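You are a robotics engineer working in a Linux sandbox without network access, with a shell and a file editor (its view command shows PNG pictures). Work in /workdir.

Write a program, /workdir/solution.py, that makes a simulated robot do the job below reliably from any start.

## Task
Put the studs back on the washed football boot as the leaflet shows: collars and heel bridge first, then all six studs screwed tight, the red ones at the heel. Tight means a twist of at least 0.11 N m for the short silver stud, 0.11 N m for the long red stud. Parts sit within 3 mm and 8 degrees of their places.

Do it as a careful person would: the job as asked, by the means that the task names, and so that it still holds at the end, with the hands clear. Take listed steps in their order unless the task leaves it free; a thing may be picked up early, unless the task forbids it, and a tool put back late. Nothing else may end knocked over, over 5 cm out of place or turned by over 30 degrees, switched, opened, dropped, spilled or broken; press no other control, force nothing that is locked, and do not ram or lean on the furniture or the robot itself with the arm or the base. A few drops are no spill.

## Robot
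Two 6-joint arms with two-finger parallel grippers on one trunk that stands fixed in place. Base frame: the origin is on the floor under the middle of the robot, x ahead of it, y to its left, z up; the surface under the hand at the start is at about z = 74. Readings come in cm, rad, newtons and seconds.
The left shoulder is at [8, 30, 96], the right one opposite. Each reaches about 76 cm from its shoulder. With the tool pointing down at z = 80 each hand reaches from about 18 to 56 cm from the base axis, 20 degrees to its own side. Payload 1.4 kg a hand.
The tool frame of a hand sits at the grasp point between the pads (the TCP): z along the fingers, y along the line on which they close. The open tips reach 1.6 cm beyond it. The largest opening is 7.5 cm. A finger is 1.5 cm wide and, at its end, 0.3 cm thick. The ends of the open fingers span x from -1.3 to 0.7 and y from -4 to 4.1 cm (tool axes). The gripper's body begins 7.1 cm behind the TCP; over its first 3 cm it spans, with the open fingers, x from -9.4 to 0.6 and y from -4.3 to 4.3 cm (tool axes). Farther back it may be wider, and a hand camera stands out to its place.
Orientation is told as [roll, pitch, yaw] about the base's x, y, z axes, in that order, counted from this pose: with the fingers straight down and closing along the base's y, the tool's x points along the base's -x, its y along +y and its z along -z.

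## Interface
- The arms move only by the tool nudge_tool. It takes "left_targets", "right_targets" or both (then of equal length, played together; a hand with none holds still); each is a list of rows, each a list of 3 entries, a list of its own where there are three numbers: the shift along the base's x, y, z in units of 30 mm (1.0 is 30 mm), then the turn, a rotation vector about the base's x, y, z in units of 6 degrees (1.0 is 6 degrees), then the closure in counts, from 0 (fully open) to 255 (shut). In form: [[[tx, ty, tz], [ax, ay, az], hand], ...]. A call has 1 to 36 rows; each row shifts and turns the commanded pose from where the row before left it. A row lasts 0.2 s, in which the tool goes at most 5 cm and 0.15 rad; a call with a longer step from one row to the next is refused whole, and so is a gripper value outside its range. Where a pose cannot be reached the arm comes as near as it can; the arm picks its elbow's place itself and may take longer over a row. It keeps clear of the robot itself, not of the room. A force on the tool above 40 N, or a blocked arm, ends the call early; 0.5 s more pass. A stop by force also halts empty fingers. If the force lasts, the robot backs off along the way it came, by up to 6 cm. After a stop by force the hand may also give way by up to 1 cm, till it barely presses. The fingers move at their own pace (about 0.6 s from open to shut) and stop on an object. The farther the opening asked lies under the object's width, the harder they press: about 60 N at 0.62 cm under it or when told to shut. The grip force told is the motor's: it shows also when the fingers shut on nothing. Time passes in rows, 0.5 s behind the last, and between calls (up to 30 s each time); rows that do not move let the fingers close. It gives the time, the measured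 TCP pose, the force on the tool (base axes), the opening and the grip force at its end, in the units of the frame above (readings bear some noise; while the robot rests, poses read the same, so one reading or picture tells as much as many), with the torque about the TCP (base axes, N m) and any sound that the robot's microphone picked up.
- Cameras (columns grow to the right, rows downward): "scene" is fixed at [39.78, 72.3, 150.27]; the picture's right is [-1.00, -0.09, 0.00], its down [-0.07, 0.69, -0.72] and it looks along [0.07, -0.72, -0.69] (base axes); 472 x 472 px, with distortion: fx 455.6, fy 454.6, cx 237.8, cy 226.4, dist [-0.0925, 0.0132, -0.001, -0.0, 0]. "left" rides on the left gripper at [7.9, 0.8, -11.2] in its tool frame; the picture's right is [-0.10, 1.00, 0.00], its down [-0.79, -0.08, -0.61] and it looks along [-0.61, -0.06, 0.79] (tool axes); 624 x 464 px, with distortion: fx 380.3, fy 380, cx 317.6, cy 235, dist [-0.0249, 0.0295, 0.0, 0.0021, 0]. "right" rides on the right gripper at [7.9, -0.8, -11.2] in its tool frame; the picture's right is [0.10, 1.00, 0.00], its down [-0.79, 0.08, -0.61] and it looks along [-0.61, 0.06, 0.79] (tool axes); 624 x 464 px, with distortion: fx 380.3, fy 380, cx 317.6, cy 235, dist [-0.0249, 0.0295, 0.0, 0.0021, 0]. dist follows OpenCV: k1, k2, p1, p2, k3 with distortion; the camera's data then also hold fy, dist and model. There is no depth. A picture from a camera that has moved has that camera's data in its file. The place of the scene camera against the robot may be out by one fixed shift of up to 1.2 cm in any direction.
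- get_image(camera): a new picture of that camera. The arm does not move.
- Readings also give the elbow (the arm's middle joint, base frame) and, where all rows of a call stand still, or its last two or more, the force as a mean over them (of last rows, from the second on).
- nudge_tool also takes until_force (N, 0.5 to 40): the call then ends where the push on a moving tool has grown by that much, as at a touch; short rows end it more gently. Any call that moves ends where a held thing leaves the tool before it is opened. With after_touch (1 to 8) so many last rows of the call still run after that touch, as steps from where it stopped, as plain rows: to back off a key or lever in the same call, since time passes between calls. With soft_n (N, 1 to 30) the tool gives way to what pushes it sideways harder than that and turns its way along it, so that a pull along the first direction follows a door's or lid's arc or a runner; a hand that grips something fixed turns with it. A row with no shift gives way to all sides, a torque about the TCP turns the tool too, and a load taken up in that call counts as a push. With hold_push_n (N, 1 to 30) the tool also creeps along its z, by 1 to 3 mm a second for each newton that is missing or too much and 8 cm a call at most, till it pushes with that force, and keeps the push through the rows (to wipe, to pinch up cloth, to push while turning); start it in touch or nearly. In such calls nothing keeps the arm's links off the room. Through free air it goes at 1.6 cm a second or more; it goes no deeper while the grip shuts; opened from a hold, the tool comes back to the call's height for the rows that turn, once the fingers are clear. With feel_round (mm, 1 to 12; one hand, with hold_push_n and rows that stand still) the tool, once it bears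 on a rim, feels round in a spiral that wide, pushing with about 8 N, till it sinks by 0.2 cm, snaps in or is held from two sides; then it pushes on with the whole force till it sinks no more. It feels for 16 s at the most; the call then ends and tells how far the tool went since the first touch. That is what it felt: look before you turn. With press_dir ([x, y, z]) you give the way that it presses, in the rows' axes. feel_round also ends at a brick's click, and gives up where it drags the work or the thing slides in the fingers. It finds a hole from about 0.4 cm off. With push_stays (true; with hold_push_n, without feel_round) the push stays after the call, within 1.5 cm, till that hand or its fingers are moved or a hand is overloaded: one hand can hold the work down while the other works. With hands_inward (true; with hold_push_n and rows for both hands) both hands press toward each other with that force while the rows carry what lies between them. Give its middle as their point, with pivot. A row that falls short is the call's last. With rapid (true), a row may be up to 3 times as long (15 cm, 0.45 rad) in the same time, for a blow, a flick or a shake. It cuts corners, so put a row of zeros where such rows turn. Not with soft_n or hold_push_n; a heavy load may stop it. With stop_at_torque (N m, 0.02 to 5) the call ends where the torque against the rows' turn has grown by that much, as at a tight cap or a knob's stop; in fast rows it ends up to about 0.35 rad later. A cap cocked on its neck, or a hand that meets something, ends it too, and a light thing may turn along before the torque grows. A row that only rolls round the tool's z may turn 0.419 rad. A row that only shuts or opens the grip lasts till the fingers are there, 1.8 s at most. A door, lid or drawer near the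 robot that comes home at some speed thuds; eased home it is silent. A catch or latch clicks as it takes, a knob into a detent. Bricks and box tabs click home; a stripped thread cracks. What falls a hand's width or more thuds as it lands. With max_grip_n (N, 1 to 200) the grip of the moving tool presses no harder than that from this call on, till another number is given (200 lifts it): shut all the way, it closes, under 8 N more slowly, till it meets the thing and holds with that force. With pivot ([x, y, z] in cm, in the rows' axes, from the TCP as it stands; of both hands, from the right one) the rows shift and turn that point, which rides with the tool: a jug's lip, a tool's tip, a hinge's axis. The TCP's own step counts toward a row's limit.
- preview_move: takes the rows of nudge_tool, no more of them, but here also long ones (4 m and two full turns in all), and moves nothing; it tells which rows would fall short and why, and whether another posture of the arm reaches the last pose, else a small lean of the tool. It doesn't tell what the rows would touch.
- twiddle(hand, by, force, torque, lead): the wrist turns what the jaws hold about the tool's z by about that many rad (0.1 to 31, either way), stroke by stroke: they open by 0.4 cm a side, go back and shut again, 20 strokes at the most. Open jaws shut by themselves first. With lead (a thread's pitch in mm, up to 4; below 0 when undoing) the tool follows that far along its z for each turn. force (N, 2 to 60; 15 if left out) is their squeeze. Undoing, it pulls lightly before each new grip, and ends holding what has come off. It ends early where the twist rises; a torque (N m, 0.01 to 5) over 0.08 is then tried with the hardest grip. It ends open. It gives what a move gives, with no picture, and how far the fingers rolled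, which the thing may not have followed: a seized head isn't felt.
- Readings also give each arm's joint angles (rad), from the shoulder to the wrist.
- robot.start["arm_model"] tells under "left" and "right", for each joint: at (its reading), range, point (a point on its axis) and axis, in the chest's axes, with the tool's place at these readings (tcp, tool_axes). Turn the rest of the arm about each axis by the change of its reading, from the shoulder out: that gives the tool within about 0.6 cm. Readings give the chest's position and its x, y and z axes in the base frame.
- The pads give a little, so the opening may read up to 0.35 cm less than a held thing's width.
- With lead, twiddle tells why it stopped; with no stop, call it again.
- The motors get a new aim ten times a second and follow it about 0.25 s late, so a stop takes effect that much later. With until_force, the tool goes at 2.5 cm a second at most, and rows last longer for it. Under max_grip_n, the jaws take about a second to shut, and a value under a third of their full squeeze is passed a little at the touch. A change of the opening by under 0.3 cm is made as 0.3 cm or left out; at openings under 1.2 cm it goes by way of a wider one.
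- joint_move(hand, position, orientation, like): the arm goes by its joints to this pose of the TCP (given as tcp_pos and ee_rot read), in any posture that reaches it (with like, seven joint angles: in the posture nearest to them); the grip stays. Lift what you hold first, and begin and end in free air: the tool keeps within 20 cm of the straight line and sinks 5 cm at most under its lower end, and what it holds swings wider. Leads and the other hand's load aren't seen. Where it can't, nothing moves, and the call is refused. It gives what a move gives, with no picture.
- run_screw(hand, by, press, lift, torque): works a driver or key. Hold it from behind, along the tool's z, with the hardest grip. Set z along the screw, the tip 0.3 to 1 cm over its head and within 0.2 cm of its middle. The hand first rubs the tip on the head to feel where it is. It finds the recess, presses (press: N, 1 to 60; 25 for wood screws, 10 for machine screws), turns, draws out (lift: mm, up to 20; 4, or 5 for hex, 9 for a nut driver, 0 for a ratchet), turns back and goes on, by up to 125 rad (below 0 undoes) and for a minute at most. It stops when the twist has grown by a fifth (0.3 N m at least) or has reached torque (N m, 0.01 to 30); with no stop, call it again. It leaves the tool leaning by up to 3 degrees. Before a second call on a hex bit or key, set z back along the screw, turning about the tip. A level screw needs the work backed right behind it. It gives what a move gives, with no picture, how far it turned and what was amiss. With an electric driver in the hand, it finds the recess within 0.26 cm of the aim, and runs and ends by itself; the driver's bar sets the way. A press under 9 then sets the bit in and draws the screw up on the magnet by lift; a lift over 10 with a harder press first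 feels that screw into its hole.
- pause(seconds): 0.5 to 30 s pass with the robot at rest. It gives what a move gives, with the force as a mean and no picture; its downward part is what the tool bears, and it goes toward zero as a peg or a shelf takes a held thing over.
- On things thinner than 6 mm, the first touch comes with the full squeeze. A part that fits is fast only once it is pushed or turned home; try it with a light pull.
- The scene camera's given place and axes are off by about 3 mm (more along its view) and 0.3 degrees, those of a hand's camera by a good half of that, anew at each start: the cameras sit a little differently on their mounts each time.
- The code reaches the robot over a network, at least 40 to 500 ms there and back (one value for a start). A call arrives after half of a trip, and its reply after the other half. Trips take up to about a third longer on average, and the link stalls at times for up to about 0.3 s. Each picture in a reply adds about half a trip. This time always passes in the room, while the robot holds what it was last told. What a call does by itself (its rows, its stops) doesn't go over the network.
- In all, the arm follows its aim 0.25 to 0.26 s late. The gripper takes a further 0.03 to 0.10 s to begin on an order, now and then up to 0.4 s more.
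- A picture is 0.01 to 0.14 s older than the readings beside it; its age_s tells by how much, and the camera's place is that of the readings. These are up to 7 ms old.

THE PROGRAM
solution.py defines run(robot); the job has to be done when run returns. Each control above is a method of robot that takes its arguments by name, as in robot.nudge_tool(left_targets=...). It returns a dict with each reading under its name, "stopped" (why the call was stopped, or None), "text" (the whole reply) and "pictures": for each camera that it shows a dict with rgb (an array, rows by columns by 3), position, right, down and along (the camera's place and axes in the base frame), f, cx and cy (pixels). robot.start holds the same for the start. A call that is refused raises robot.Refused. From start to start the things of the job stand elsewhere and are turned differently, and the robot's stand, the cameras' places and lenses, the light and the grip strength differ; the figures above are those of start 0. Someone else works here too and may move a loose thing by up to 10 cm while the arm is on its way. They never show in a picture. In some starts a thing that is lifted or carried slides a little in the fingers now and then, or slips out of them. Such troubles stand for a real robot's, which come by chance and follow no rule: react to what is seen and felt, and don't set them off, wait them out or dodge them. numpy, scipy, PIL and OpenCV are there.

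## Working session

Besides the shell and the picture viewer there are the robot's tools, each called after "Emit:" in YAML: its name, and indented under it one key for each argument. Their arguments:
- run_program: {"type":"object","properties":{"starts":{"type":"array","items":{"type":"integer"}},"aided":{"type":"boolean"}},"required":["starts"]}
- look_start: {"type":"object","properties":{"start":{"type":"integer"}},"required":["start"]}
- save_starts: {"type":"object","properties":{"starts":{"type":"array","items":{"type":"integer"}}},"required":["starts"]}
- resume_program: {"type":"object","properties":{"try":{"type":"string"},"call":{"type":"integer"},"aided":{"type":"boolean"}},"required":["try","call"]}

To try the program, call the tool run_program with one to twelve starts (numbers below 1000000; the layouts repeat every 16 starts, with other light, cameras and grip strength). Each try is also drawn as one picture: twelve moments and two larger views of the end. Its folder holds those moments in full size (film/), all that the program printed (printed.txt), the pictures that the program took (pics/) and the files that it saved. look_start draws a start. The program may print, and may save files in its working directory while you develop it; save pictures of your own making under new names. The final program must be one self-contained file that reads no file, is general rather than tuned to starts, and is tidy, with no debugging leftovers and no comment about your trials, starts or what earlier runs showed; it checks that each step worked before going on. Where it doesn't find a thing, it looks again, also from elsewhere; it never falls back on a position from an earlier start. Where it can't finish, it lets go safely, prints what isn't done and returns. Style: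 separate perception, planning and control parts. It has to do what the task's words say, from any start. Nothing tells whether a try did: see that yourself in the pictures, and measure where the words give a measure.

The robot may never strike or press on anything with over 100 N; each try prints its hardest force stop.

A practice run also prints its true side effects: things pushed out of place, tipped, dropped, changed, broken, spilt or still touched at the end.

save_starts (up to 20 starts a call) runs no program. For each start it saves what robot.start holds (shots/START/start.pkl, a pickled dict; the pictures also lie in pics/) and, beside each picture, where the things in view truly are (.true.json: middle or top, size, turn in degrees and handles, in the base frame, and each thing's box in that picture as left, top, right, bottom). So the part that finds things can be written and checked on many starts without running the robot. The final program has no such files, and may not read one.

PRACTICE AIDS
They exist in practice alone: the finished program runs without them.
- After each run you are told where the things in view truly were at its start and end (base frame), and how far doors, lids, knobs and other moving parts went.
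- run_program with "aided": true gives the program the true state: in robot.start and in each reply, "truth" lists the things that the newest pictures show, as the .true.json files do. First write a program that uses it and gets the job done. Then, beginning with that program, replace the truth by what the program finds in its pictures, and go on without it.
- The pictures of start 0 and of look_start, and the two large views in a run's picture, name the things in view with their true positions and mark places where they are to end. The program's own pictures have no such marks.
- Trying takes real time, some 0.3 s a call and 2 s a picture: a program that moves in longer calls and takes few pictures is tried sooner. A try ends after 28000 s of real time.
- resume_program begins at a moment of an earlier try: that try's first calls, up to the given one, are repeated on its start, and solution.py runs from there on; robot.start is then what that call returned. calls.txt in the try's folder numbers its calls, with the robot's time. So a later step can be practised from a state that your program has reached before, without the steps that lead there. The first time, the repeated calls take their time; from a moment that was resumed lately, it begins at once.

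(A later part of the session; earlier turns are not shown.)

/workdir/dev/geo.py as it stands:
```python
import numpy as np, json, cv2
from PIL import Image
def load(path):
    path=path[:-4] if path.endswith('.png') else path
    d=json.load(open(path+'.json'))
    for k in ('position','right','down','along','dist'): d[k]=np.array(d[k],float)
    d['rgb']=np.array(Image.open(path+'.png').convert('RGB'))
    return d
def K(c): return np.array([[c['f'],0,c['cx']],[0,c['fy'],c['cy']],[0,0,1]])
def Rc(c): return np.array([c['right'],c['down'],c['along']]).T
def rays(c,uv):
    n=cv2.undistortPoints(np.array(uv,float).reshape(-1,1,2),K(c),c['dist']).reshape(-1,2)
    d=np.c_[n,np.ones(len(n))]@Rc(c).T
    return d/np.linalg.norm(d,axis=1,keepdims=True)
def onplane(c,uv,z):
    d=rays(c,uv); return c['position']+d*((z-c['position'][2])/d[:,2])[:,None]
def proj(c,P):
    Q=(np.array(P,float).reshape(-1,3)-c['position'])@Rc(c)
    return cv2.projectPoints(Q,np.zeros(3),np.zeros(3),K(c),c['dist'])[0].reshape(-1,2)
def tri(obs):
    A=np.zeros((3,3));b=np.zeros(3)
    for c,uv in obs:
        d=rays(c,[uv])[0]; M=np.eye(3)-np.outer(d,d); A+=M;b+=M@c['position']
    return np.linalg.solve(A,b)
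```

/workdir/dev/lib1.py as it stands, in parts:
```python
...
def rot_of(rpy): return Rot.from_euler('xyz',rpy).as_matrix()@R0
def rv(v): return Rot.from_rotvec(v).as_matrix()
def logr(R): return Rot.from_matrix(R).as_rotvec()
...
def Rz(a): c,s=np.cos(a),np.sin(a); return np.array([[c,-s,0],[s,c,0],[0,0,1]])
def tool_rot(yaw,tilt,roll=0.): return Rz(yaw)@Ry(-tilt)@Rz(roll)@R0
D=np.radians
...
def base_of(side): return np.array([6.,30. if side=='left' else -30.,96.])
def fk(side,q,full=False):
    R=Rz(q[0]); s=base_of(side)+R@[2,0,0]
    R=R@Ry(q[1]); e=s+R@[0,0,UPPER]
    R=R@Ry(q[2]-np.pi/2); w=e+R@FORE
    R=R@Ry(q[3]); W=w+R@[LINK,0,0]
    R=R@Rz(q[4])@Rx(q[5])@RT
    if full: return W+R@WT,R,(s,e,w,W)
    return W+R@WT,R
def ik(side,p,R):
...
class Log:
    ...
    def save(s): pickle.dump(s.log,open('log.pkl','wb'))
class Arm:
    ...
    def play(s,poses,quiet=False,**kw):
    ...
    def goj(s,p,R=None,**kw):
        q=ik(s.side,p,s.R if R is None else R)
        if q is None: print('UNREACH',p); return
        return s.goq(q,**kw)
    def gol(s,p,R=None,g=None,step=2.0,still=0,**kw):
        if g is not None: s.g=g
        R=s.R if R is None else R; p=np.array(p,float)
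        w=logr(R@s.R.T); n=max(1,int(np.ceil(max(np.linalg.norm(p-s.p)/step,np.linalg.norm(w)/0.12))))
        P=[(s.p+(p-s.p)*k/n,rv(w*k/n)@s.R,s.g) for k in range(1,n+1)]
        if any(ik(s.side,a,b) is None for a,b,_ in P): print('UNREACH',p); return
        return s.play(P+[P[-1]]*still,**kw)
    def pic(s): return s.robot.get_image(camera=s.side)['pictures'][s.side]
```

View /workdir/pics/m.png

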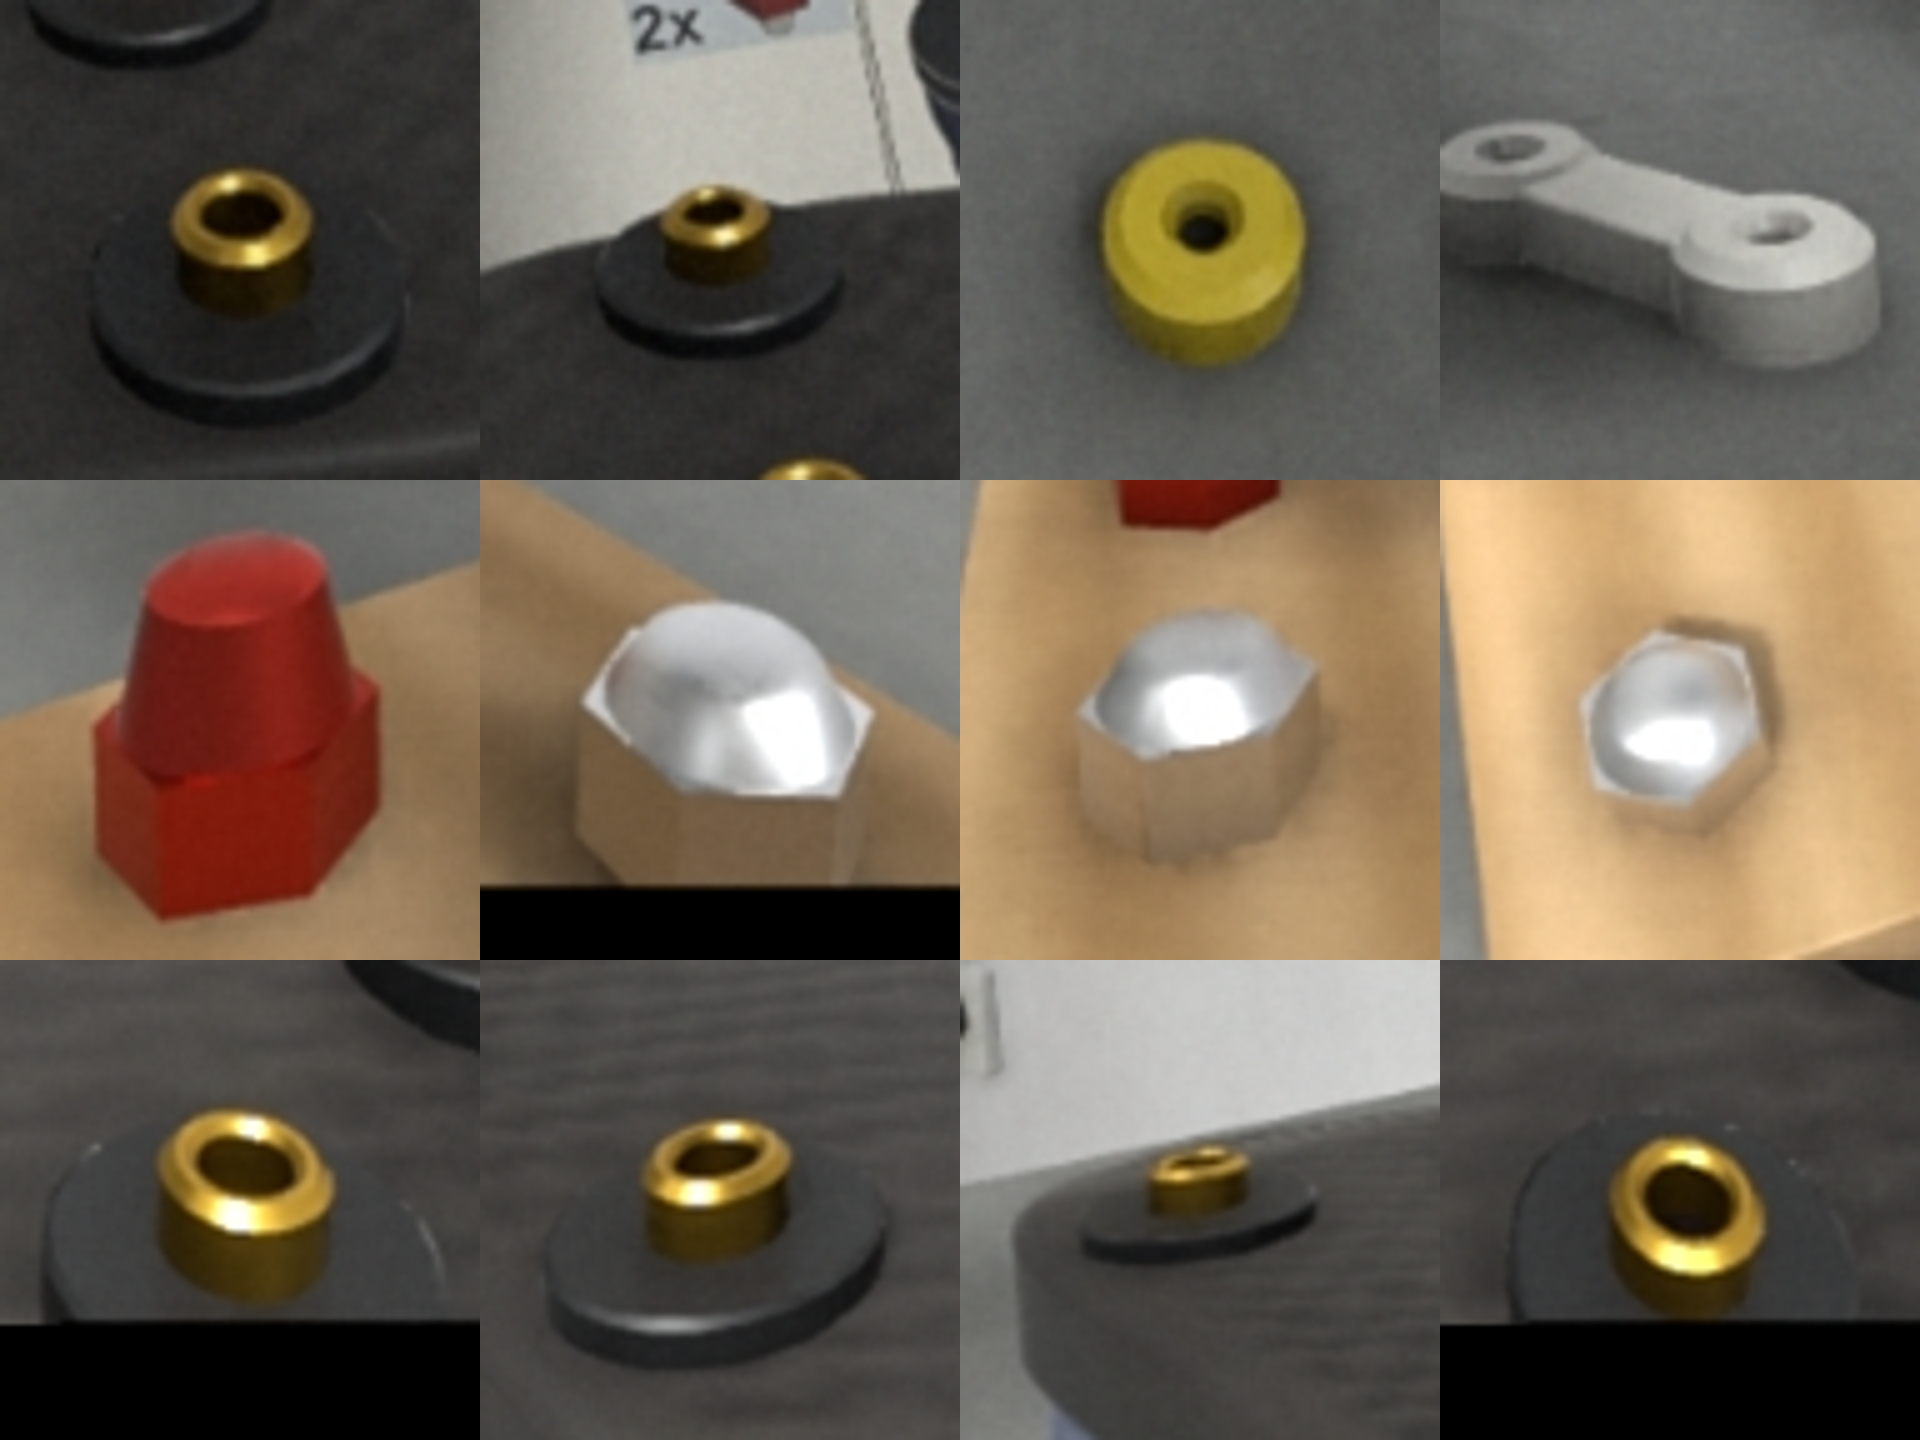

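```bash
cd /workdir/dev; cat > ba1.py <<'EOF'
from geo import *
from lib1 import *
from scipy import ndimage as ni
from scipy.optimize import least_squares
import sys
def pics(run):
    log=pickle.load(open(f'../runs/{run}/log.pkl','rb')); out=[]; last=None
    for name,kw,r in log:
        if r and 'left_tcp_pos' in r: last=r
        if name=='get_image' and kw['camera']!='scene':
            side=kw['camera']; c=dict(r['pictures'][side]); c['side']=side
            c['p']=np.array(last[side+'_tcp_pos']); c['Rt']=rot_of(last[side+'_ee_rot']); c['q']=ik(side,c['p'],c['Rt']); c['last']=last
            out.append(c)
    return out
def yel(c):
    im=c['rgb'].astype(float)
    return ((im[...,0]+im[...,1])/2-im[...,2])/((im[...,0]+im[...,1])/2+25)
def blobs(c):
    y=yel(c); m=ni.binary_fill_holes(ni.binary_closing(y>0.27,iterations=2)); lab,n=ni.label(m); out=[]
    for i,sl in enumerate(ni.find_objects(lab)):
        mm=lab[sl]==i+1
        if mm.sum()<50 or sl[0].start<=2 or sl[1].start<=2 or sl[0].stop>=462 or sl[1].stop>=622: continue
        v,u=np.nonzero(mm); h=cv2.convexHull(np.c_[u,v].astype(np.float32)); M=cv2.moments(h)
        out.append((M['m10']/M['m00']+sl[1].start,M['m01']/M['m00']+sl[0].start,M['m00']))
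    return np.array(out).reshape(-1,3)
def campose(c,x):
    d=dict(c); R=rv(x[3:6]); d['position']=c['p']+R@(c['position']-c['p'])+x[:3]
    for k in ('right','down','along'): d[k]=R@c[k]
    return d
if __name__=='__main__':
    C=pics('005_start2')[:28]
    S=np.array([[52.4,11.8,90],[48.4,11.8,90],[53.5,-.8,90],[47.3,-.8,90],[52.6,-6.8,90],[48.2,-6.8,90]])
    obs=[];keep=[]
    for c in C:
        B=blobs(c); U=proj(c,S); dep=(S-c['position'])@c['along']
        best=None
        for k in range(6):
            for b in B:
                off=b[:2]-U[k]
                if np.linalg.norm(off)>70: continue
                Dm=np.linalg.norm((U+off)[:,None]-B[None,:,:2],axis=2)+1000*(np.abs(np.log(B[None,:,2]/(0.62*(380/dep[:,None])**2)))>0.55)
                sc=np.clip(22-Dm.min(1),0,None).sum()
                if best is None or sc>best[0]: best=(sc,[(j,B[Dm[j].argmin()]) for j in range(6) if Dm[j].min()<22])
        if best and len(best[1])>=4: keep.append(c); obs.append(best[1])
    print([len(o) for o in obs])
    def res(x):
        X=x[:18].reshape(6,3); r=[]
        for i,(c,o) in enumerate(zip(keep,obs)):
            e=x[18+6*i:24+6*i]; U=proj(campose(c,e),X)
            r+=[(U[j]-b[:2])/.4 for j,b in o]; r.append(e[:3]/.7); r.append(e[3:]/.05)
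        r.append((X[:,2]-X[:,2].mean())/.01)
        return np.concatenate(r)
    s=least_squares(res,np.r_[S.ravel(),np.zeros(6*len(keep))],loss='soft_l1',x_scale='jac',max_nfev=60)
    X=s.x[:18].reshape(6,3); print(X)
    d=lambda a,b: round(np.linalg.norm(X[a,:2]-X[b,:2]),3); m=(X[0::2]+X[1::2])/2
    print(d(0,1),d(2,3),d(4,5),np.linalg.norm(m[1]-m[0]),np.linalg.norm(m[2]-m[1]))
    for i,(c,o) in enumerate(zip(keep,obs)):
        e=s.x[18+6*i:24+6*i]; U=proj(campose(c,e),X)
        print(c['side'][0],'q',c['q'],'dp',e[:3],'drot',np.degrees(e[3:]),'tool',c['Rt'].T@e[:3],np.degrees(c['Rt'].T@e[3:]),len(o),'%.2f'%np.sqrt(np.mean([(U[j]-b[:2])**2 for j,b in o])))
EOF
time python3 ba1.py
```

```text
[6, 6, 4, 4, 6, 4, 4, 5, 5, 4, 5, 5, 4, 4, 4, 4, 6, 6]
[[51.78 11.16 90.04]
 [47.84 11.08 90.05]
 [52.9  -1.46 90.04]
 [46.81 -1.59 90.04]
 [52.61 -7.36 90.05]
 [48.29 -7.47 90.04]]
3.942 6.095 4.324 12.640588751218989 5.924935832241792
r q [0.54 0.81 0.53 1.53 0.   0.  ] dp [ 0.16  0.02 -0.05] drot [ 1.95  0.9  -0.27] tool [-0.13 -0.06  0.09] [-1.99 -0.22  0.82] 6 0.07
r q [ 0.54  0.67  0.92  1.12  0.   -0.  ] dp [ 0.16 -0.07  0.03] drot [2.06 1.2  0.14] tool [-0.1  -0.15  0.02] [-2.23 -0.02  0.87] 6 0.10
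r q [ 0.54  0.5   1.36  0.59 -0.    0.  ] dp [ 0.03 -0.05  0.25] drot [2.04 1.19 0.88] tool [-0.16 -0.05 -0.19] [-2.38 -0.02  0.84] 4 0.12
r q [ 0.46  0.56  1.23  0.74  0.37 -0.48] dp [-0.37  0.    0.34] drot [1.84 1.58 0.75] tool [-0.08  0.33 -0.37] [-2.22 -0.84  0.9 ] 4 0.05
r q [ 0.54  0.45  1.58  0.34 -0.    0.01] dp [-0.05 -0.02  0.36] drot [1.98 1.36 1.23] tool [-0.21  0.   -0.29] [-2.57  0.16  0.81] 6 1.17
r q [ 0.43  0.53  1.42  0.54  0.48 -0.55] dp [-0.47 -0.06  0.52] drot [1.86 1.54 0.9 ] tool [-0.2   0.4  -0.55] [-2.16 -1.07  0.91] 4 0.04
r q [ 0.65  0.54  1.41  0.54 -0.48  0.55] dp [ 0.51 -0.33  0.13] drot [2.07 1.09 0.98] tool [-0.47 -0.29  0.29] [-2.1   1.24  0.73] 4 0.30
r q [ 0.54  0.65  1.13  0.82 -0.01  0.  ] dp [-0.    0.03  0.18] drot [2.01 1.13 0.53] tool [-0.1   0.03 -0.14] [-2.26 -0.05  0.72] 5 0.07
r q [0.54 0.34 1.78 0.06 0.   0.  ] dp [-0.04 -0.07  0.41] drot [2.   1.14 1.68] tool [-0.3  -0.04 -0.29] [-2.7  -0.06  0.92] 5 0.07
r q [ 0.53  0.63  1.06  1.12  0.12 -0.34] dp [-0.09  0.03  0.1 ] drot [ 1.83  1.2  -0.03] tool [-0.    0.09 -0.11] [-1.95 -0.66  0.75] 4 0.05
r q [ 0.55  0.64  1.05  1.12 -0.12  0.34] dp [ 0.35 -0.21  0.12] drot [ 1.96  0.77 -0.34] tool [-0.32 -0.27 -0.01] [-1.82  0.39  1.03] 5 0.54
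l q [-0.56  0.68  0.87  1.14 -0.    0.01] dp [ 0.02  0.19 -0.29] drot [ 1.4   2.48 -1.19] tool [0.2  0.17 0.22] [0.64 2.84 1.02] 5 0.11
l q [-0.56  0.53  1.3   0.61  0.    0.  ] dp [ 0.1   0.23 -0.69] drot [ 1.66  1.83 -1.19] tool [0.47 0.25 0.51] [0.43 2.43 1.19] 4 0.03
l q [-0.48  0.6   1.18  0.76 -0.37  0.49] dp [ 0.01 -0.01 -0.5 ] drot [ 0.9   1.22 -1.09] tool [0.31 0.01 0.39] [1.21 1.36 0.41] 4 0.06
l q [-0.46  0.56  1.37  0.56 -0.48  0.55] dp [ 0.05 -0.01 -0.39] drot [ 0.91  1.29 -1.09] tool [0.25 0.04 0.3 ] [1.36 1.34 0.19] 4 0.06
l q [-0.56  0.7   1.04  0.86 -0.    0.  ] dp [ 0.05  0.34 -0.41] drot [ 1.26  2.23 -1.13] tool [0.32 0.32 0.28] [0.68 2.56 0.9 ] 4 0.07
l q [-0.57  0.69  0.97  1.16  0.12 -0.34] dp [-0.09  0.18 -0.13] drot [ 1.12  2.58 -1.03] tool [0.16 0.16 0.08] [-0.17  2.76  1.15] 6 0.30
l q [-0.38  0.58  1.19  0.92 -0.06  0.13] dp [-0.36 -0.18 -0.14] drot [ 0.62  2.26 -1.38] tool [ 0.26 -0.34  0.02] [1.14 2.26 1.  ] 6 0.17
real	0m4.826s
user	0m8.252s
sys	0m0.136s
```

```bash
cd /workdir/dev; cat > ba2.py <<'EOF'
from ba1 import *
T=np.array([[2,0,0],[-2,0,0],[3.1,-12.8,0],[-3.1,-12.8,0],[2.2,-18.8,0],[-2.2,-18.8,0]])
def match(c,S,tol=22):
    B=blobs(c); U=proj(c,S); dep=(S-c['position'])@c['along']; best=None
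    for k in range(6):
        for b in B:
            off=b[:2]-U[k]
            if np.linalg.norm(off)>70: continue
            Dm=np.linalg.norm((U+off)[:,None]-B[None,:,:2],axis=2)+1000*(np.abs(np.log(B[None,:,2]/(0.62*(380/dep[:,None])**2)))>0.55)
            sc=np.clip(tol-Dm.min(1),0,None).sum()
            if best is None or sc>best[0]: best=(sc,[(j,B[Dm[j].argmin()]) for j in range(6) if Dm[j].min()<tol])
    return best[1] if best else []
def jac(side,q):
    p,R=fk(side,q); Jm=[]
    for j in range(6):
        d=q.copy(); d[j]+=1e-5; pp,RR=fk(side,d); Jm.append(np.r_[pp-p,logr(RR@R.T)]/1e-5)
    return np.array(Jm).T
def design(c,kind):
    q=c['q'];Jm=jac(c['side'],q); R=c['Rt']; cols=[];sig=[]
    if 'j' in kind: cols+=list(Jm.T); sig+=[.02,.02,.02,.05,.05,.05]
    if 't' in kind:
        for k in range(3): cols.append(np.r_[R[:,k],0,0,0]); sig.append(.5)
        for k in range(3): cols.append(np.r_[0,0,0,R[:,k]]); sig.append(.05)
    if 'g' in kind:
        p,_,(s,e,w,W)=fk(c['side'],q,True); com=W+R[:,2]*7
        for j,(a,b) in enumerate([(s,0),(e,0),(w,0),(W,0)]):
            ax=Jm[3:,j+1]; tau=ax@np.cross(com-a,[0,0,-1])/30
            cols.append(Jm[:,j+1]*tau); sig.append(.03)
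    if 'b' in kind:
        for k in range(3):
            a=np.eye(3)[k]; cols.append(np.r_[np.cross(a,c['p']-base_of(c['side'])),a]); sig.append(.01)
            cols.append(np.r_[a,0,0,0]); sig.append(.3)
    return np.array(cols).T*np.array(sig)
if __name__=='__main__':
    C=pics('005_start2')[:28]
    S=T+[49.9,11.2,90.1]
    data=[(c,o) for c in C for o in [match(c,S)] if len(o)>=2]
    print([len(o) for c,o in data])
    for kind in ('j','t','jt','jtg','jtb','jtgb'):
        A=[design(c,kind) for c,o in data]; n=A[0].shape[1]
        def res(x,pix=False):
            X=T@Rz(x[3]).T+x[:3]; r=[]
            for (c,o),a in zip(data,A):
                k=4+(n if c['side']=='left' else 0); U=proj(campose(c,a@x[k:k+n]),X)
                r.append(np.array([(U[j]-b[:2]) for j,b in o]).ravel())
            if pix: return r
            return np.concatenate(r+[x[4:]])
        s=least_squares(res,np.r_[49.9,11.2,90.1,0,np.zeros(2*n)],loss='soft_l1',x_scale='jac',max_nfev=40)
        r=res(s.x,True)
        print(kind,s.x[:4],'median px',np.median(np.abs(np.concatenate(r))).round(2),'\n   ',np.array([np.median(np.abs(v)) for v in r]).round(1)); print('   R',s.x[4:4+n],'\n   L',s.x[4+n:])
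EOF
time python3 ba2.py
```

```text
[6, 6, 4, 4, 2, 6, 5, 4, 5, 5, 4, 5, 2, 2, 5, 4, 3, 4, 5, 4, 4, 4, 4, 6, 3, 3, 3, 6]
j [49.15 12.56 89.27  0.03] median px 1.87 
    [0.7 1.9 1.2 1.1 2.  2.8 1.1 1.5 2.3 2.6 2.2 3.7 0.6 1.7 1.9 1.6 3.2 1.9 2.  1.7 1.7 1.4 1.6 1.5 1.  2.1 2.9 2.4]
   R [ 0.67 -0.11  0.41  0.01  0.55  0.57] 
   L [ 1.41  0.03  0.91  0.83 -0.66  0.81]
t [50.53 11.53 90.45  0.01] median px 2.29 
    [1.1 1.6 1.2 1.5 1.6 2.7 3.2 1.  1.9 0.9 1.8 1.2 1.8 5.8 2.8 2.9 1.1 2.5 4.3 4.6 2.1 2.  3.5 2.9 1.8 2.9 5.  3.8]
   R [-1.73 -0.41 -0.19 -0.89 -0.1   0.52] 
   L [-0.04  2.11 -0.    0.9   0.19  1.12]
jt [49.37 12.65 90.01  0.03] median px 1.59 
    [1.  1.9 1.6 1.  1.5 3.  1.7 0.6 2.3 2.2 1.2 1.2 1.  1.3 1.4 2.  1.3 1.4 2.6 0.7 0.7 1.8 1.9 1.7 2.  1.4 2.3 1.8]
   R [ 0.9  -0.18  0.09  0.13  0.3   0.26 -1.1  -0.11  0.52 -0.59 -0.18  0.31] 
   L [ 1.22  0.59 -0.69  1.17 -0.39  0.62 -0.01  0.79 -0.95  0.52 -0.02  0.26]
jtg [49.3  12.67 90.15  0.03] median px 1.44 
    [0.9 1.8 1.4 0.8 1.4 2.9 1.5 0.6 1.8 2.2 1.2 1.2 1.1 1.4 1.2 1.9 1.3 1.4 2.5 0.9 0.6 2.  2.  1.8 2.  1.5 2.2 1.7]
   R [ 0.96 -1.03  0.47  0.06  0.31  0.26 -0.98 -0.12  0.43 -0.58 -0.13  0.31  0.34 -0.28  0.44 -1.28] 
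   L [ 1.2  -0.17 -0.17  1.1  -0.4   0.61  0.11  0.81 -0.89  0.49  0.04  0.25  0.2  -0.23  0.4  -0.47]
jtb [49.24 12.61 90.16  0.03] median px 1.53 
    [1.3 1.8 1.8 0.7 1.2 2.7 1.4 0.4 2.4 1.7 1.4 1.  1.3 0.6 1.4 1.8 1.1 1.3 2.2 1.  0.7 2.  1.8 1.1 2.3 0.8 2.  1.5]
   R [ 0.82 -0.17  0.14  0.04  0.45  0.31 -1.3   0.07  0.4  -0.39 -0.07  0.28  0.4  -0.37  0.   -1.25  0.33 -0.2 ] 
   L [ 0.71  0.37 -0.1   0.98 -0.53  0.57  0.17  0.75 -0.65  0.37  0.12  0.24  0.18  0.37 -0.92  1.26  0.3   0.2 ]
jtgb [49.36 12.96 90.13  0.03] median px 1.31 
    [1.  1.7 1.1 0.7 0.8 2.4 1.7 0.7 1.4 1.8 1.7 1.1 1.2 0.5 1.2 1.8 1.1 1.3 2.2 1.1 0.7 1.9 1.8 1.2 2.2 0.8 1.9 1.5]
   R [ 1.1  -0.22 -0.76 -0.21  0.44  0.3  -1.13  0.11  0.97 -0.29  0.08  0.25  0.2   0.13  1.4  -0.4   1.01 -0.42  0.16 -1.79  0.4  -0.14] 
   L [ 0.88  0.33 -0.08  0.94 -0.52  0.57  0.26  0.78 -0.56  0.38  0.14  0.23  0.03 -0.08  0.39 -0.24  0.16  0.42 -0.91  1.79  0.35  0.14]
real	0m5.231s
user	0m8.122s
sys	0m0.129s
```

```bash
cd /workdir; cat dev/lib1.py > solution.py; cat >> solution.py <<'EOF'
def run(robot):
    robot=Log(robot)
    try: main(robot)
    finally: robot.save()
def main(robot):
    L=Arm(robot,'left'); R=Arm(robot,'right')
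    for A,sg in ((R,-1),(L,1)):
        A.gol(A.p+[0,0,9],tool_rot(0,D(20)))
    R.goj([36,-10,95],tool_rot(D(20),D(20)))
    R.goj([34,-2,82],tool_rot(0,D(0)),g=255)
    L.goj([34,16,95],tool_rot(D(-70),D(30)))
    L.goj([34,8,88],tool_rot(D(-90),D(35))); L.pic()
    L.goj([28,8,95],tool_rot(D(-90),D(40))); L.pic()
    L.goj([34,5,85],tool_rot(D(-90),D(45))); L.pic()
    R.goj([34,-2,82],tool_rot(0,D(0)),g=0,still=3); L.pic()
    R.goj([34,-2,82],tool_rot(0,D(40)),g=255,still=3); L.pic()
    L.goj([24,8,90],tool_rot(D(-90),D(40))); L.pic()
    L.goj([34,16,95],tool_rot(D(-70),D(30)))
    R.goj([34,-10,80],tool_rot(D(30),D(40)))
    for f in (3,5,8,12):
        R.goj([34,-10,78],tool_rot(D(30),D(40)))
        r=R.gol([34,-10,73.5],step=0.25,until_force=f)
        print(r['text'].split('\n')[0:2], r['right_tcp_pos'])
        r=robot.pause(seconds=1); print('   ',r['right_tcp_pos'],r['right_force'])
    R.goj([34,-10,78],tool_rot(D(30),D(40)))
    for z in np.arange(76,73.9,-0.2):
        R.gol([34,-10,z],still=2)
    R.goj([34,-10,77],tool_rot(D(30),D(40)))
    r=R.play([(R.p,R.R,255)]*15,hold_push_n=4,press_dir=[0,0,-1]); print(r['text'])
    r=robot.pause(seconds=1); print('   ',r['right_tcp_pos'],r['right_force'])
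    r=robot.nudge_tool(right_targets=[[[0,0,1],[0,0,0],255]]); print(r['right_tcp_pos'])
EOF
```

```text
(no output)
```

Emit:
run_program:
  starts: [9]

```text
start 9: the program ran to its end; ended at 63 s after 47 calls; force stops 0; side effects: none; picture: runs/006_start9/film.png
truly, at the start (base frame, cm): yellow stud collar middle [55.9, 29.4, 74.5], turned 89.0 degrees; yellow stud collar middle [50.0, 43.9, 74.5], turned 97.0 degrees; yellow stud collar middle [62.4, 25.1, 74.5], turned 43.0 degrees; yellow stud collar middle [52.0, 31.0, 74.5], turned -163.0 degrees; white heel bridge middle [67.0, 39.3, 74.5], turned 174.0 degrees; short silver stud middle [40.2, -14.7, 76.0], turned -79.0 degrees; short silver stud middle [41.1, -19.2, 76.0], turned -62.0 degrees; short silver stud middle [44.6, -13.8, 76.0], turned -45.0 degrees; short silver stud middle [45.5, -18.4, 76.0], turned -28.0 degrees; long red stud middle [49.0, -13.0, 76.3], turned -11.0 degrees; long red stud middle [49.9, -17.5, 76.3], turned 6.0 degrees; stud block middle [45.0, -16.1, 75.0], turned -79.0 degrees
truly, at the end (base frame, cm): yellow stud collar middle [55.9, 29.4, 74.5], turned 89.0 degrees; yellow stud collar middle [50.0, 43.9, 74.5], turned 97.0 degrees; yellow stud collar middle [62.4, 25.1, 74.5], turned 43.0 degrees; yellow stud collar middle [52.0, 31.0, 74.5], turned -163.0 degrees; white heel bridge middle [67.0, 39.3, 74.5], turned 174.0 degrees; short silver stud middle [40.2, -14.7, 76.0], turned -79.0 degrees; short silver stud middle [41.1, -19.2, 76.0], turned -62.0 degrees; short silver stud middle [44.6, -13.8, 76.0], turned -45.0 degrees; short silver stud middle [45.5, -18.4, 76.0], turned -28.0 degrees; long red stud middle [49.0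, -13.0, 76.3], turned -11.0 degrees; long red stud middle [49.9, -17.5, 76.3], turned 6.0 degrees; stud block middle [45.0, -16.1, 75.0], turned -79.0 degrees
op None t 45.4
35 right cmd [ 34.  -10.   75.6] err [0.09 0.1  0.11] [ 0.22 -0.13 -0.1 ] F [0.5, -0.3, 2.2] T [-0.03, 0.02, -0.01] w 0.0 40.8 stop None t 46.6
36 right cmd [ 34.  -10.   75.4] err [0.1  0.09 0.29] [ 0.36 -0.18 -0.08] F [-1.5, -0.4, 3.7] T [-0.06, 0.11, -0.02] w 0.0 41.7 stop None t 47.8
37 right cmd [ 34.  -10.   75.2] err [0.09 0.08 0.47] [ 0.44 -0.33 -0.14] F [-2.8, -1.7, 8.1] T [-0.06, 0.07, 0.01] w 0.0 41.3 stop None t 49.0
38 right cmd [ 34. -10.  75.] err [0.07 0.11 0.66] [ 0.46 -0.45 -0.06] F [-5.2, -3.5, 11.9] T [0.0, 0.09, 0.05] w 0.0 41.4 stop None t 50.2
39 right cmd [ 34.  -10.   74.8] err [0.06 0.1  0.84] [ 0.45 -0.52 -0.09] F [-7.2, -5.3, 15.5] T [0.03, 0.15, 0.02] w 0.0 42.2 stop None t 51.4
40 right cmd [ 34.  -10.   74.6] err [0.06 0.09 1.02] [ 0.51 -0.62 -0.09] F [-9.3, -6.8, 19.6] T [0.0, 0.2, 0.04] w 0.0 41.4 stop None t 52.5
41 right cmd [ 34.  -10.   74.4] err [0.05 0.09 1.2 ] [ 0.7  -0.78 -0.02] F [-10.2, -7.5, 21.9] T [-0.07, 0.21, 0.06] w 0.0 41.1 stop None t 53.7
42 right cmd [ 34.  -10.   74.2] err [0.06 0.07 1.38] [ 0.66 -0.8  -0.06] F [-12.3, -8.5, 27.1] T [-0.04, 0.26, 0.02] w 0.0 41.5 stop None t 54.9
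43 right cmd [ 34. -10.  74.] err [0.05 0.06 1.57] [ 0.87 -1.08 -0.13] F [-13.8, -9.2, 27.1] T [-0.03, 0.24, 0.05] w 0.0 41.6 stop None t 56.1
44 right cmd [ 34. -10.  77.] err [-0.22 -0.19 -0.31] [-0.23  0.4  -0.03] F [0.8, 0.3, -2.7] T [0.06, -0.01, 0.04] w 0.0 40.9 stop None t 57.1
45 right cmd [ 34. -10.  77.] err [-0.03  0.05 -1.36] [ 0.27 -0.3   0.1 ] F [-5.8, -3.9, 13.3] T [-0.06, 0.18, 0.03] w 0.0 41.6 stop None t 60.6
time_s: 60.6
left_tcp_pos: [33.19, 16.4, 97.0]
left_ee_rot: [0.003, -0.512, -1.22]
left_force: [-1.3, -0.2, -0.1]
left_mean force: [-0.3, 0.36, -0.2]
left_torque: [-0.02, -0.06, -0.03]
left_gripper_width: 7.5
left_grip_force: 0.1
left_joint angles: [0.356, -0.089, 0.0, 1.967, 0.911, 1.192, -0.794]
left_elbow: [5.71, 30.11, 122.29]
right_tcp_pos: [33.97, -9.95, 75.64]
right_ee_rot: [0.002, -0.705, 0.524]
right_force: [-5.8, -3.9, 13.3]
right_mean force: [-3.36, -2.43, 7.67]
right_torque: [-0.06, 0.18, 0.03]
right_gripper_width: 0.0
right_grip_force: 41.6
right_joint angles: [0.648, 0.415, 0.0, 2.576, -0.55, 1.651, 0.096]
right_elbow: [16.1, -22.39, 120.19]
right joints allow a turn about the tool's z of: [1.92, -2.269]
chest position: [-0.04, 0.02, 96.01]
chest axes: [[1.0, 0.0, 0.0003], [0.0, 1.0, 0.0], [-0.0003, 0.0, 1.0]]
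    [33.99, -9.98, 75.64] [-5.3, -3.9, 13.7]
[33.81, -10.04, 77.6]
```

```bash
cd /workdir/runs/006_start9; head -32 printed.txt | cut -c1-220; python3 - <<'EOF'
from PIL import Image
import glob
fs=sorted(glob.glob('pics/*_left.png'))[1:]
M=Image.new('RGB',(624*3,464*2))
for i,f in enumerate(fs): M.paste(Image.open(f).rotate(180),((i%3)*624,(i//3)*464))
M.save('/workdir/pics/m.png'); print(fs)
EOF
```

```text
1 right cmd [ 39.82 -29.97  97.33] err [ 0.01 -0.02 -0.12] [-0.    0.12  0.11] F [6.6, 0.7, 2.2] T [-0.02, 0.04, -0.09] w 7.5 0.0 stop None t 1.6
2 left cmd [39.83 30.05 97.35] err [ 0.07 -0.09 -0.05] [-0.11  0.29 -0.15] F [-5.4, 0.7, -4.2] T [-0.01, -0.06, -0.03] w 7.5 0.0 stop None t 3.1
3 right cmd [ 36. -10.  95.] err [-0.09  0.05 -0.01] [ 0.25  0.09 -0.31] F [2.5, -0.2, -0.2] T [0.02, 0.0, 0.01] w 7.5 0.0 stop None t 5.3
4 right cmd [34. -2. 82.] err [-0.06 -0.08  0.11] [-0.23 -0.29 -0.12] F [-0.4, -1.7, 0.8] T [-0.08, 0.0, 0.03] w 0.0 37.8 stop None t 7.1
5 left cmd [34. 16. 95.] err [ 0.04  0.11 -0.08] [0.16 0.16 0.33] F [-0.2, -0.4, -0.2] T [0.02, -0.06, 0.07] w 7.5 0.0 stop None t 10.0
6 left cmd [34.  8. 88.] err [0.12 0.29 0.36] [0.11 0.   0.79] F [-2.6, 1.7, -0.8] T [0.02, 0.02, 0.05] w 7.5 0.0 stop None t 11.4
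8 left cmd [28.  8. 95.] err [0.28 0.22 0.17] [ 0.07 -0.31  0.48] F [1.0, -0.9, -1.1] T [-0.03, -0.08, -0.01] w 7.5 0.1 stop None t 12.9
10 left cmd [34.  5. 85.] err [-0.55  0.46  2.16] [ 1.23 -0.2   0.65] F [0.0, -1.3, 0.7] T [0.07, 0.07, 0.08] w 7.5 0.0 stop None t 14.7
12 right cmd [34. -2. 82.] err [-0.02 -0.05  0.11] [-0.29 -0.11 -0.11] F [-1.0, -1.9, 0.0] T [-0.04, 0.02, 0.03] w 7.5 0.0 stop None t 16.6
14 right cmd [34. -2. 82.] err [-0.04 -0.01 -0.01] [ 0.05 40.   -0.29] F [0.3, -0.3, 0.4] T [0.0, 0.0, 0.01] w 0.0 41.7 stop None t 18.0
16 left cmd [24.  8. 90.] err [-0.57  0.4   2.04] [0.64 0.   0.39] F [2.5, -1.0, 0.9] T [-0.04, -0.01, -0.03] w 7.5 0.1 stop None t 19.7
18 left cmd [34. 16. 95.] err [-0.78  0.52  1.93] [0.71 0.15 0.27] F [-4.4, 1.0, -2.9] T [0.0, -0.07, 0.06] w 7.5 0.1 stop None t 21.5
19 right cmd [ 34. -10.  80.] err [-0.1   0.06 -0.19] [-20.18  34.87  -0.24] F [3.0, 3.0, -1.0] T [0.0, 0.08, -0.06] w 0.0 41.8 stop None t 23.1
20 right cmd [ 34. -10.  78.] err [0.06 0.14 0.17] [-19.68  34.36  -0.05] F [0.8, 1.9, 1.5] T [-0.05, 0.07, -0.04] w 0.0 42.1 stop None t 23.8
21 right cmd [ 34.  -10.   73.5] err [0.03 0.12 4.68] [-19.86  34.39   0.02] F [1.5, -0.3, 0.3] T [0.02, 0.01, -0.03] w 0.0 41.9 stop stopped in row 1 (right hand): the force on the tool changed by as much as was asked; 
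['time_s: 24.6', 'left_tcp_pos: [33.2, 16.47, 96.94]'] [34.03, -9.88, 78.18]
    [33.88, -10.02, 78.13] [-0.2, -0.1, 0.2]
23 right cmd [ 34. -10.  78.] err [-0.01 -0.13 -0.04] [ 0.04  0.36 -0.02] F [3.6, 1.1, -1.9] T [-0.05, 0.08, 0.0] w 0.0 41.6 stop None t 28.0
24 right cmd [ 34.  -10.   73.5] err [-0.08 -0.13  4.07] [ 0.04  0.36 -0.02] F [2.8, 1.4, -3.1] T [0.0, 0.03, 0.02] w 0.0 41.9 stop stopped in row 4 (right hand): the force on the tool changed by as much as was asked; th
['time_s: 29.3', 'left_tcp_pos: [33.19, 16.43, 96.98]'] [33.92, -10.13, 77.57]
    [33.92, -10.15, 77.55] [0.3, 0.6, -0.7]
26 right cmd [ 34. -10.  78.] err [-0.15 -0.09 -0.06] [-0.36  0.    0.05] F [0.0, -0.9, -2.5] T [0.06, -0.03, 0.0] w 0.0 41.5 stop None t 31.7
27 right cmd [ 34.  -10.   73.5] err [0.01 0.04 2.22] [-0.27 -0.15  0.05] F [-0.4, -0.9, 0.3] T [-0.01, -0.01, 0.02] w 0.0 41.3 stop stopped in row 13 (right hand): the force on the tool changed by as much as was asked; 
['time_s: 34.9', 'left_tcp_pos: [33.19, 16.42, 96.98]'] [34.01, -9.96, 75.72]
    [34.01, -9.97, 75.72] [-0.8, -0.1, -0.2]
29 right cmd [ 34. -10.  78.] err [-0.09 -0.04 -0.13] [0.01 0.15 0.1 ] F [-0.6, 0.5, -3.6] T [0.02, -0.12, -0.01] w 0.0 41.4 stop None t 37.2
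30 right cmd [ 34.  -10.   73.5] err [-0.03 -0.05  2.2 ] [ 0.17 -0.03 -0.1 ] F [0.2, 0.0, 0.2] T [-0.04, 0.03, -0.06] w 0.0 41.3 stop stopped in row 13 (right hand): the force on the tool changed by as much as was asked;
['time_s: 40.5', 'left_tcp_pos: [33.16, 16.37, 96.99]'] [33.97, -10.05, 75.7]
    [33.97, -10.05, 75.7] [0.1, 0.0, 1.2]
32 right cmd [ 34. -10.  78.] err [-0.03 -0.09 -0.19] [ 0.03  0.22 -0.21] F [1.9, 1.7, -4.0] T [0.06, -0.08, -0.02] w 0.0 41.4 stop None t 42.9
33 right cmd [ 34. -10.  76.] err [0.13 0.08 0.06] [ 0.33 -0.13 -0.02] F [-0.1, 0.3, 0.3] T [-0.02, -0.03, 0.0] w 0.0 41.6 stop None t 44.2
34 right cmd [ 34.  -10.   75.8] err [0.13 0.06 0.07] [ 0.22 -0.13 -0.21] F [-0.4, 0.3, 0.6] T [-0.05, 0.01, -0.01] w 0.0 41.5 stop None t 45.4
['pics/009_left.png', 'pics/011_left.png', 'pics/013_left.png', 'pics/016_left.png', 'pics/018_left.png', 'pics/020_left.png']
```

View /workdir/pics/m.png

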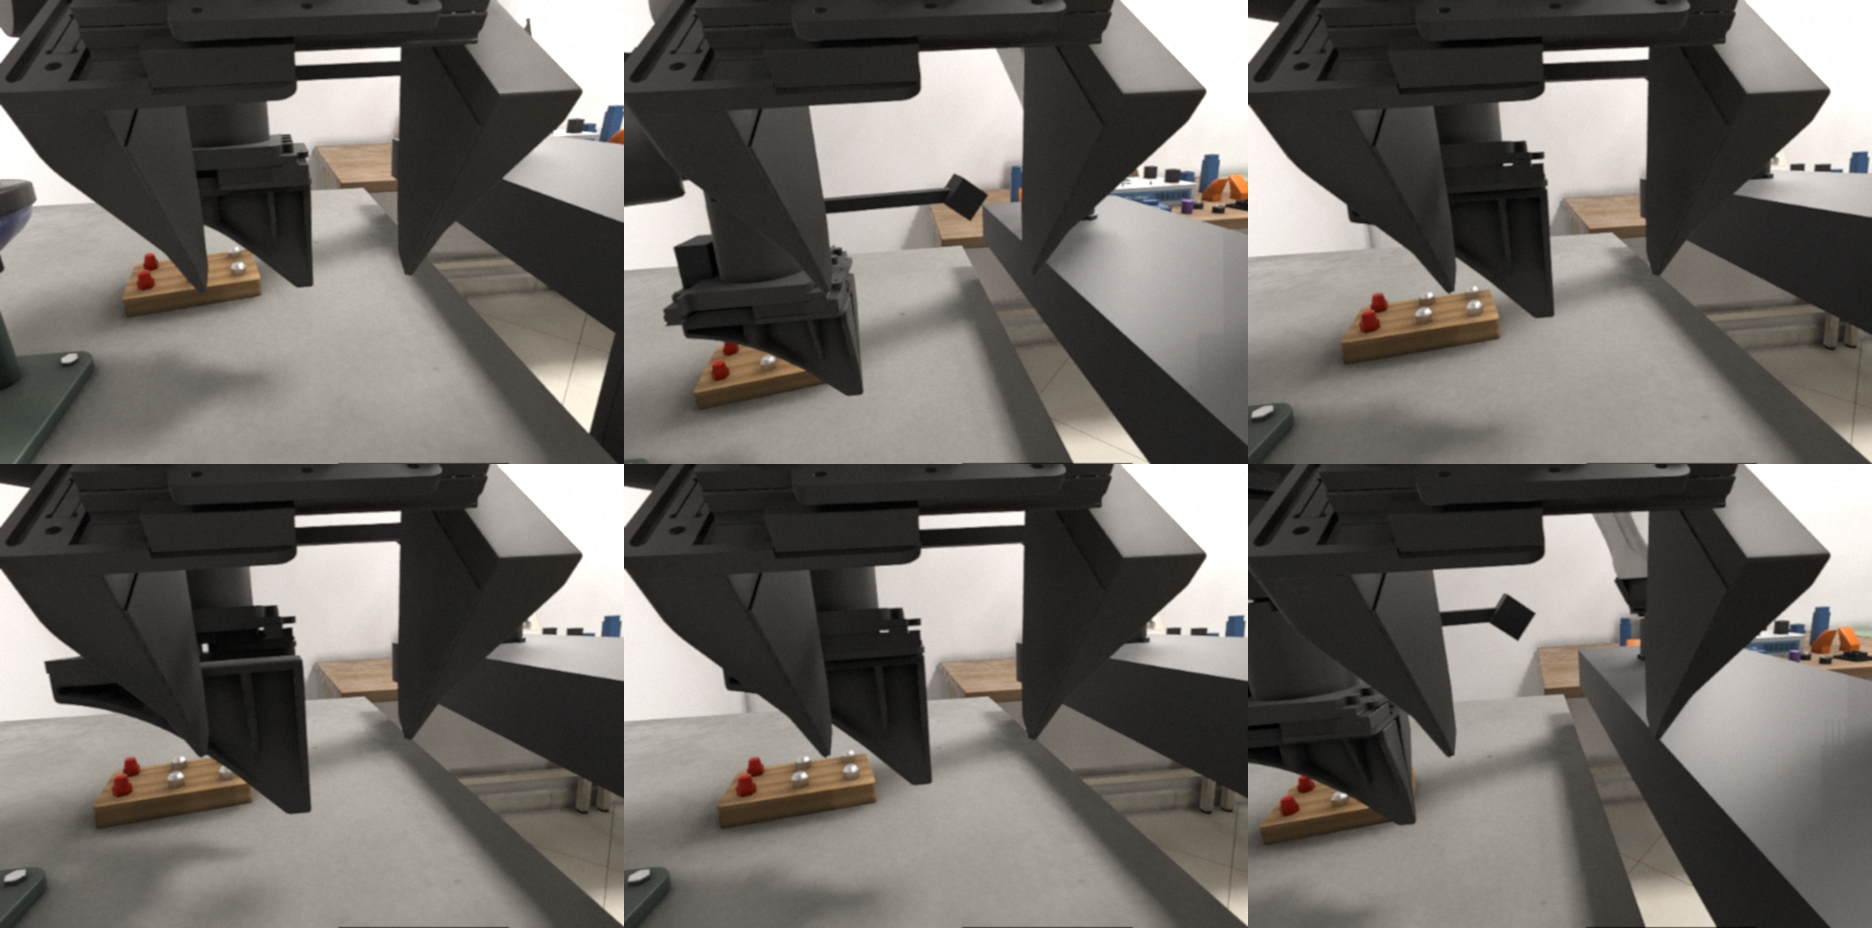

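```bash
cd /workdir/dev; python3 - <<'EOF'
import pickle
from lib1 import *
log=pickle.load(open('../runs/006_start9/log.pkl','rb'))
n=0
std=set(log[0][2].keys())
for name,kw,r in log[1:]:
    if r is None: continue
    n+=1
    ex={k:v for k,v in r.items() if k not in std and 'mean' not in k and k!='pictures'}
    lines=[l for l in r['text'].split('\n') if not l.startswith(('left_','right_','chest','time_s','taken'))]
    if name!='get_image' and n<32: print(n,name,lines,ex if n in(10,14,27) else '', r['stopped'] if n==27 else '')
from ba1 import *
C=pics('006_start9')
c=C[3]; lp=c['last']; p=np.array(lp['right_tcp_pos']); R=rot_of(lp['right_ee_rot'])
def totool(c,uv,y):
    p=np.array(c['last']['right_tcp_pos']); R=rot_of(c['last']['right_ee_rot'])
    o=R.T@(c['position']-p); d=rays(c,[(623-u,463-v) for u,v in uv])@R
    return o+d*((y-o[1])/d[:,1])[:,None]
print(totool(C[3],[(289,347),(310,346),(301,197),(205,283)],3.8))
print(totool(C[4],[(290,319),(307,318),(298,190),(208,250)],0.2))
print(totool(C[1],[(334,174),(363,191),(348,220),(320,199)],0.3))
Image.fromarray(C[3]['rgb'][::-1,::-1][170:370,150:350]).resize((1000,1000),Image.BICUBIC).save('../pics/m.png')
EOF
```

```text
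1 nudge_tool ["right joints allow a turn about the tool's z of: [2.094, -2.094]"]  
2 nudge_tool ["left joints allow a turn about the tool's z of: [2.094, -2.094]"]  
3 nudge_tool ["right joints allow a turn about the tool's z of: [1.745, -2.443]"]  
4 nudge_tool ["right joints allow a turn about the tool's z of: [1.222, -2.793]"]  
5 nudge_tool ["left joints allow a turn about the tool's z of: [1.222, -2.967]"]  
6 nudge_tool ['left hand out of reach, approached as far as the arm can: row 4 (row 4: the arm would meet the other arm; short by 0.3 cm and 0.017 rad)', "left joints allow a turn about the tool's z of: [1.047, 0.0]"]  
8 nudge_tool ["left joints allow a turn about the tool's z of: [1.222, -3.142]"]  
10 nudge_tool ['left hand out of reach, approached as far as the arm can: row 5 (row 5: the arm would meet the other arm; short by 1.9 cm and 0.017 rad)', "left joints allow a turn about the tool's z of: [1.047, 0.0]"] {'left hand out of reach, approached as far as the arm can': 'row 5 (row 5: the arm would meet the other arm; short by 1.9 cm and 0.017 rad)', "left joints allow a turn about the tool's z of": [1.047, 0.0]} 
12 nudge_tool ["right joints allow a turn about the tool's z of: [1.222, 0.0]"]  
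14 nudge_tool ['right hand out of reach, approached as far as the arm can: row 1 (row 1: the arm would meet the other arm; short by 0.6 cm and 0.105 rad)', "right joints allow a turn about the tool's z of: [1.222, 0.0]"] {'right hand out of reach, approached as far as the arm can': 'row 1 (row 1: the arm would meet the other arm; short by 0.6 cm and 0.105 rad)', "right joints allow a turn about the tool's z of": [1.222, 0.0]} 
16 nudge_tool ["left joints allow a turn about the tool's z of: [1.222, -2.967]"]  
18 nudge_tool ["left joints allow a turn about the tool's z of: [1.222, -2.967]"]  
19 nudge_tool ["right joints allow a turn about the tool's z of: [1.92, -2.269]"]  
20 nudge_tool ["right joints allow a turn about the tool's z of: [1.92, -2.269]"]  
21 nudge_tool ["right joints allow a turn about the tool's z of: [1.92, -2.269]", "stopped in row 1 (right hand): the force on the tool changed by as much as was asked; the commanded pose now lies on the row's line, as far along as the tool got"]  
22 pause []  
23 nudge_tool ["right joints allow a turn about the tool's z of: [1.92, -2.269]"]  
24 nudge_tool ["right joints allow a turn about the tool's z of: [1.92, -2.269]", "stopped in row 4 (right hand): the force on the tool changed by as much as was asked; the commanded pose now lies on the row's line, as far along as the tool got"]  
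25 pause []  
26 nudge_tool ["right joints allow a turn about the tool's z of: [1.92, -2.269]"]  
27 nudge_tool ["right joints allow a turn about the tool's z of: [1.92, -2.269]", "stopped in row 13 (right hand): the force on the tool changed by as much as was asked; the commanded pose now lies on the row's line, as far along as the tool got"] {"right joints allow a turn about the tool's z of": [1.92, -2.269], 'stopped in row 13 (right hand)': "the force on the tool changed by as much as was asked; the commanded pose now lies on the row's line, as far along as the tool got"} stopped in row 13 (right hand): the force on the tool changed by as much as was asked; the commanded pose now lies on the row's line, as far along as the tool got
28 pause []  
29 nudge_tool ["right joints allow a turn about the tool's z of: [1.92, -2.269]"]  
30 nudge_tool ["right joints allow a turn about the tool's z of: [1.92, -2.269]", "stopped in row 13 (right hand): the force on the tool changed by as much as was asked; the commanded pose now lies on the row's line, as far along as the tool got"]  
31 pause []  
[[-0.42  3.8   0.58]
 [ 0.59  3.8   0.63]
 [ 0.67  3.8  -6.55]
 [-4.03  3.8  -2.93]]
[[-0.34  0.2   0.5 ]
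 [ 0.64  0.2   0.54]
 [ 0.67  0.2  -6.8 ]
 [-4.51  0.2  -3.89]]
[[  8.14   0.3  -14.74]
 [  9.89   0.3  -13.57]
 [  8.88   0.3  -11.8 ]
 [  7.19   0.3  -13.26]]
```

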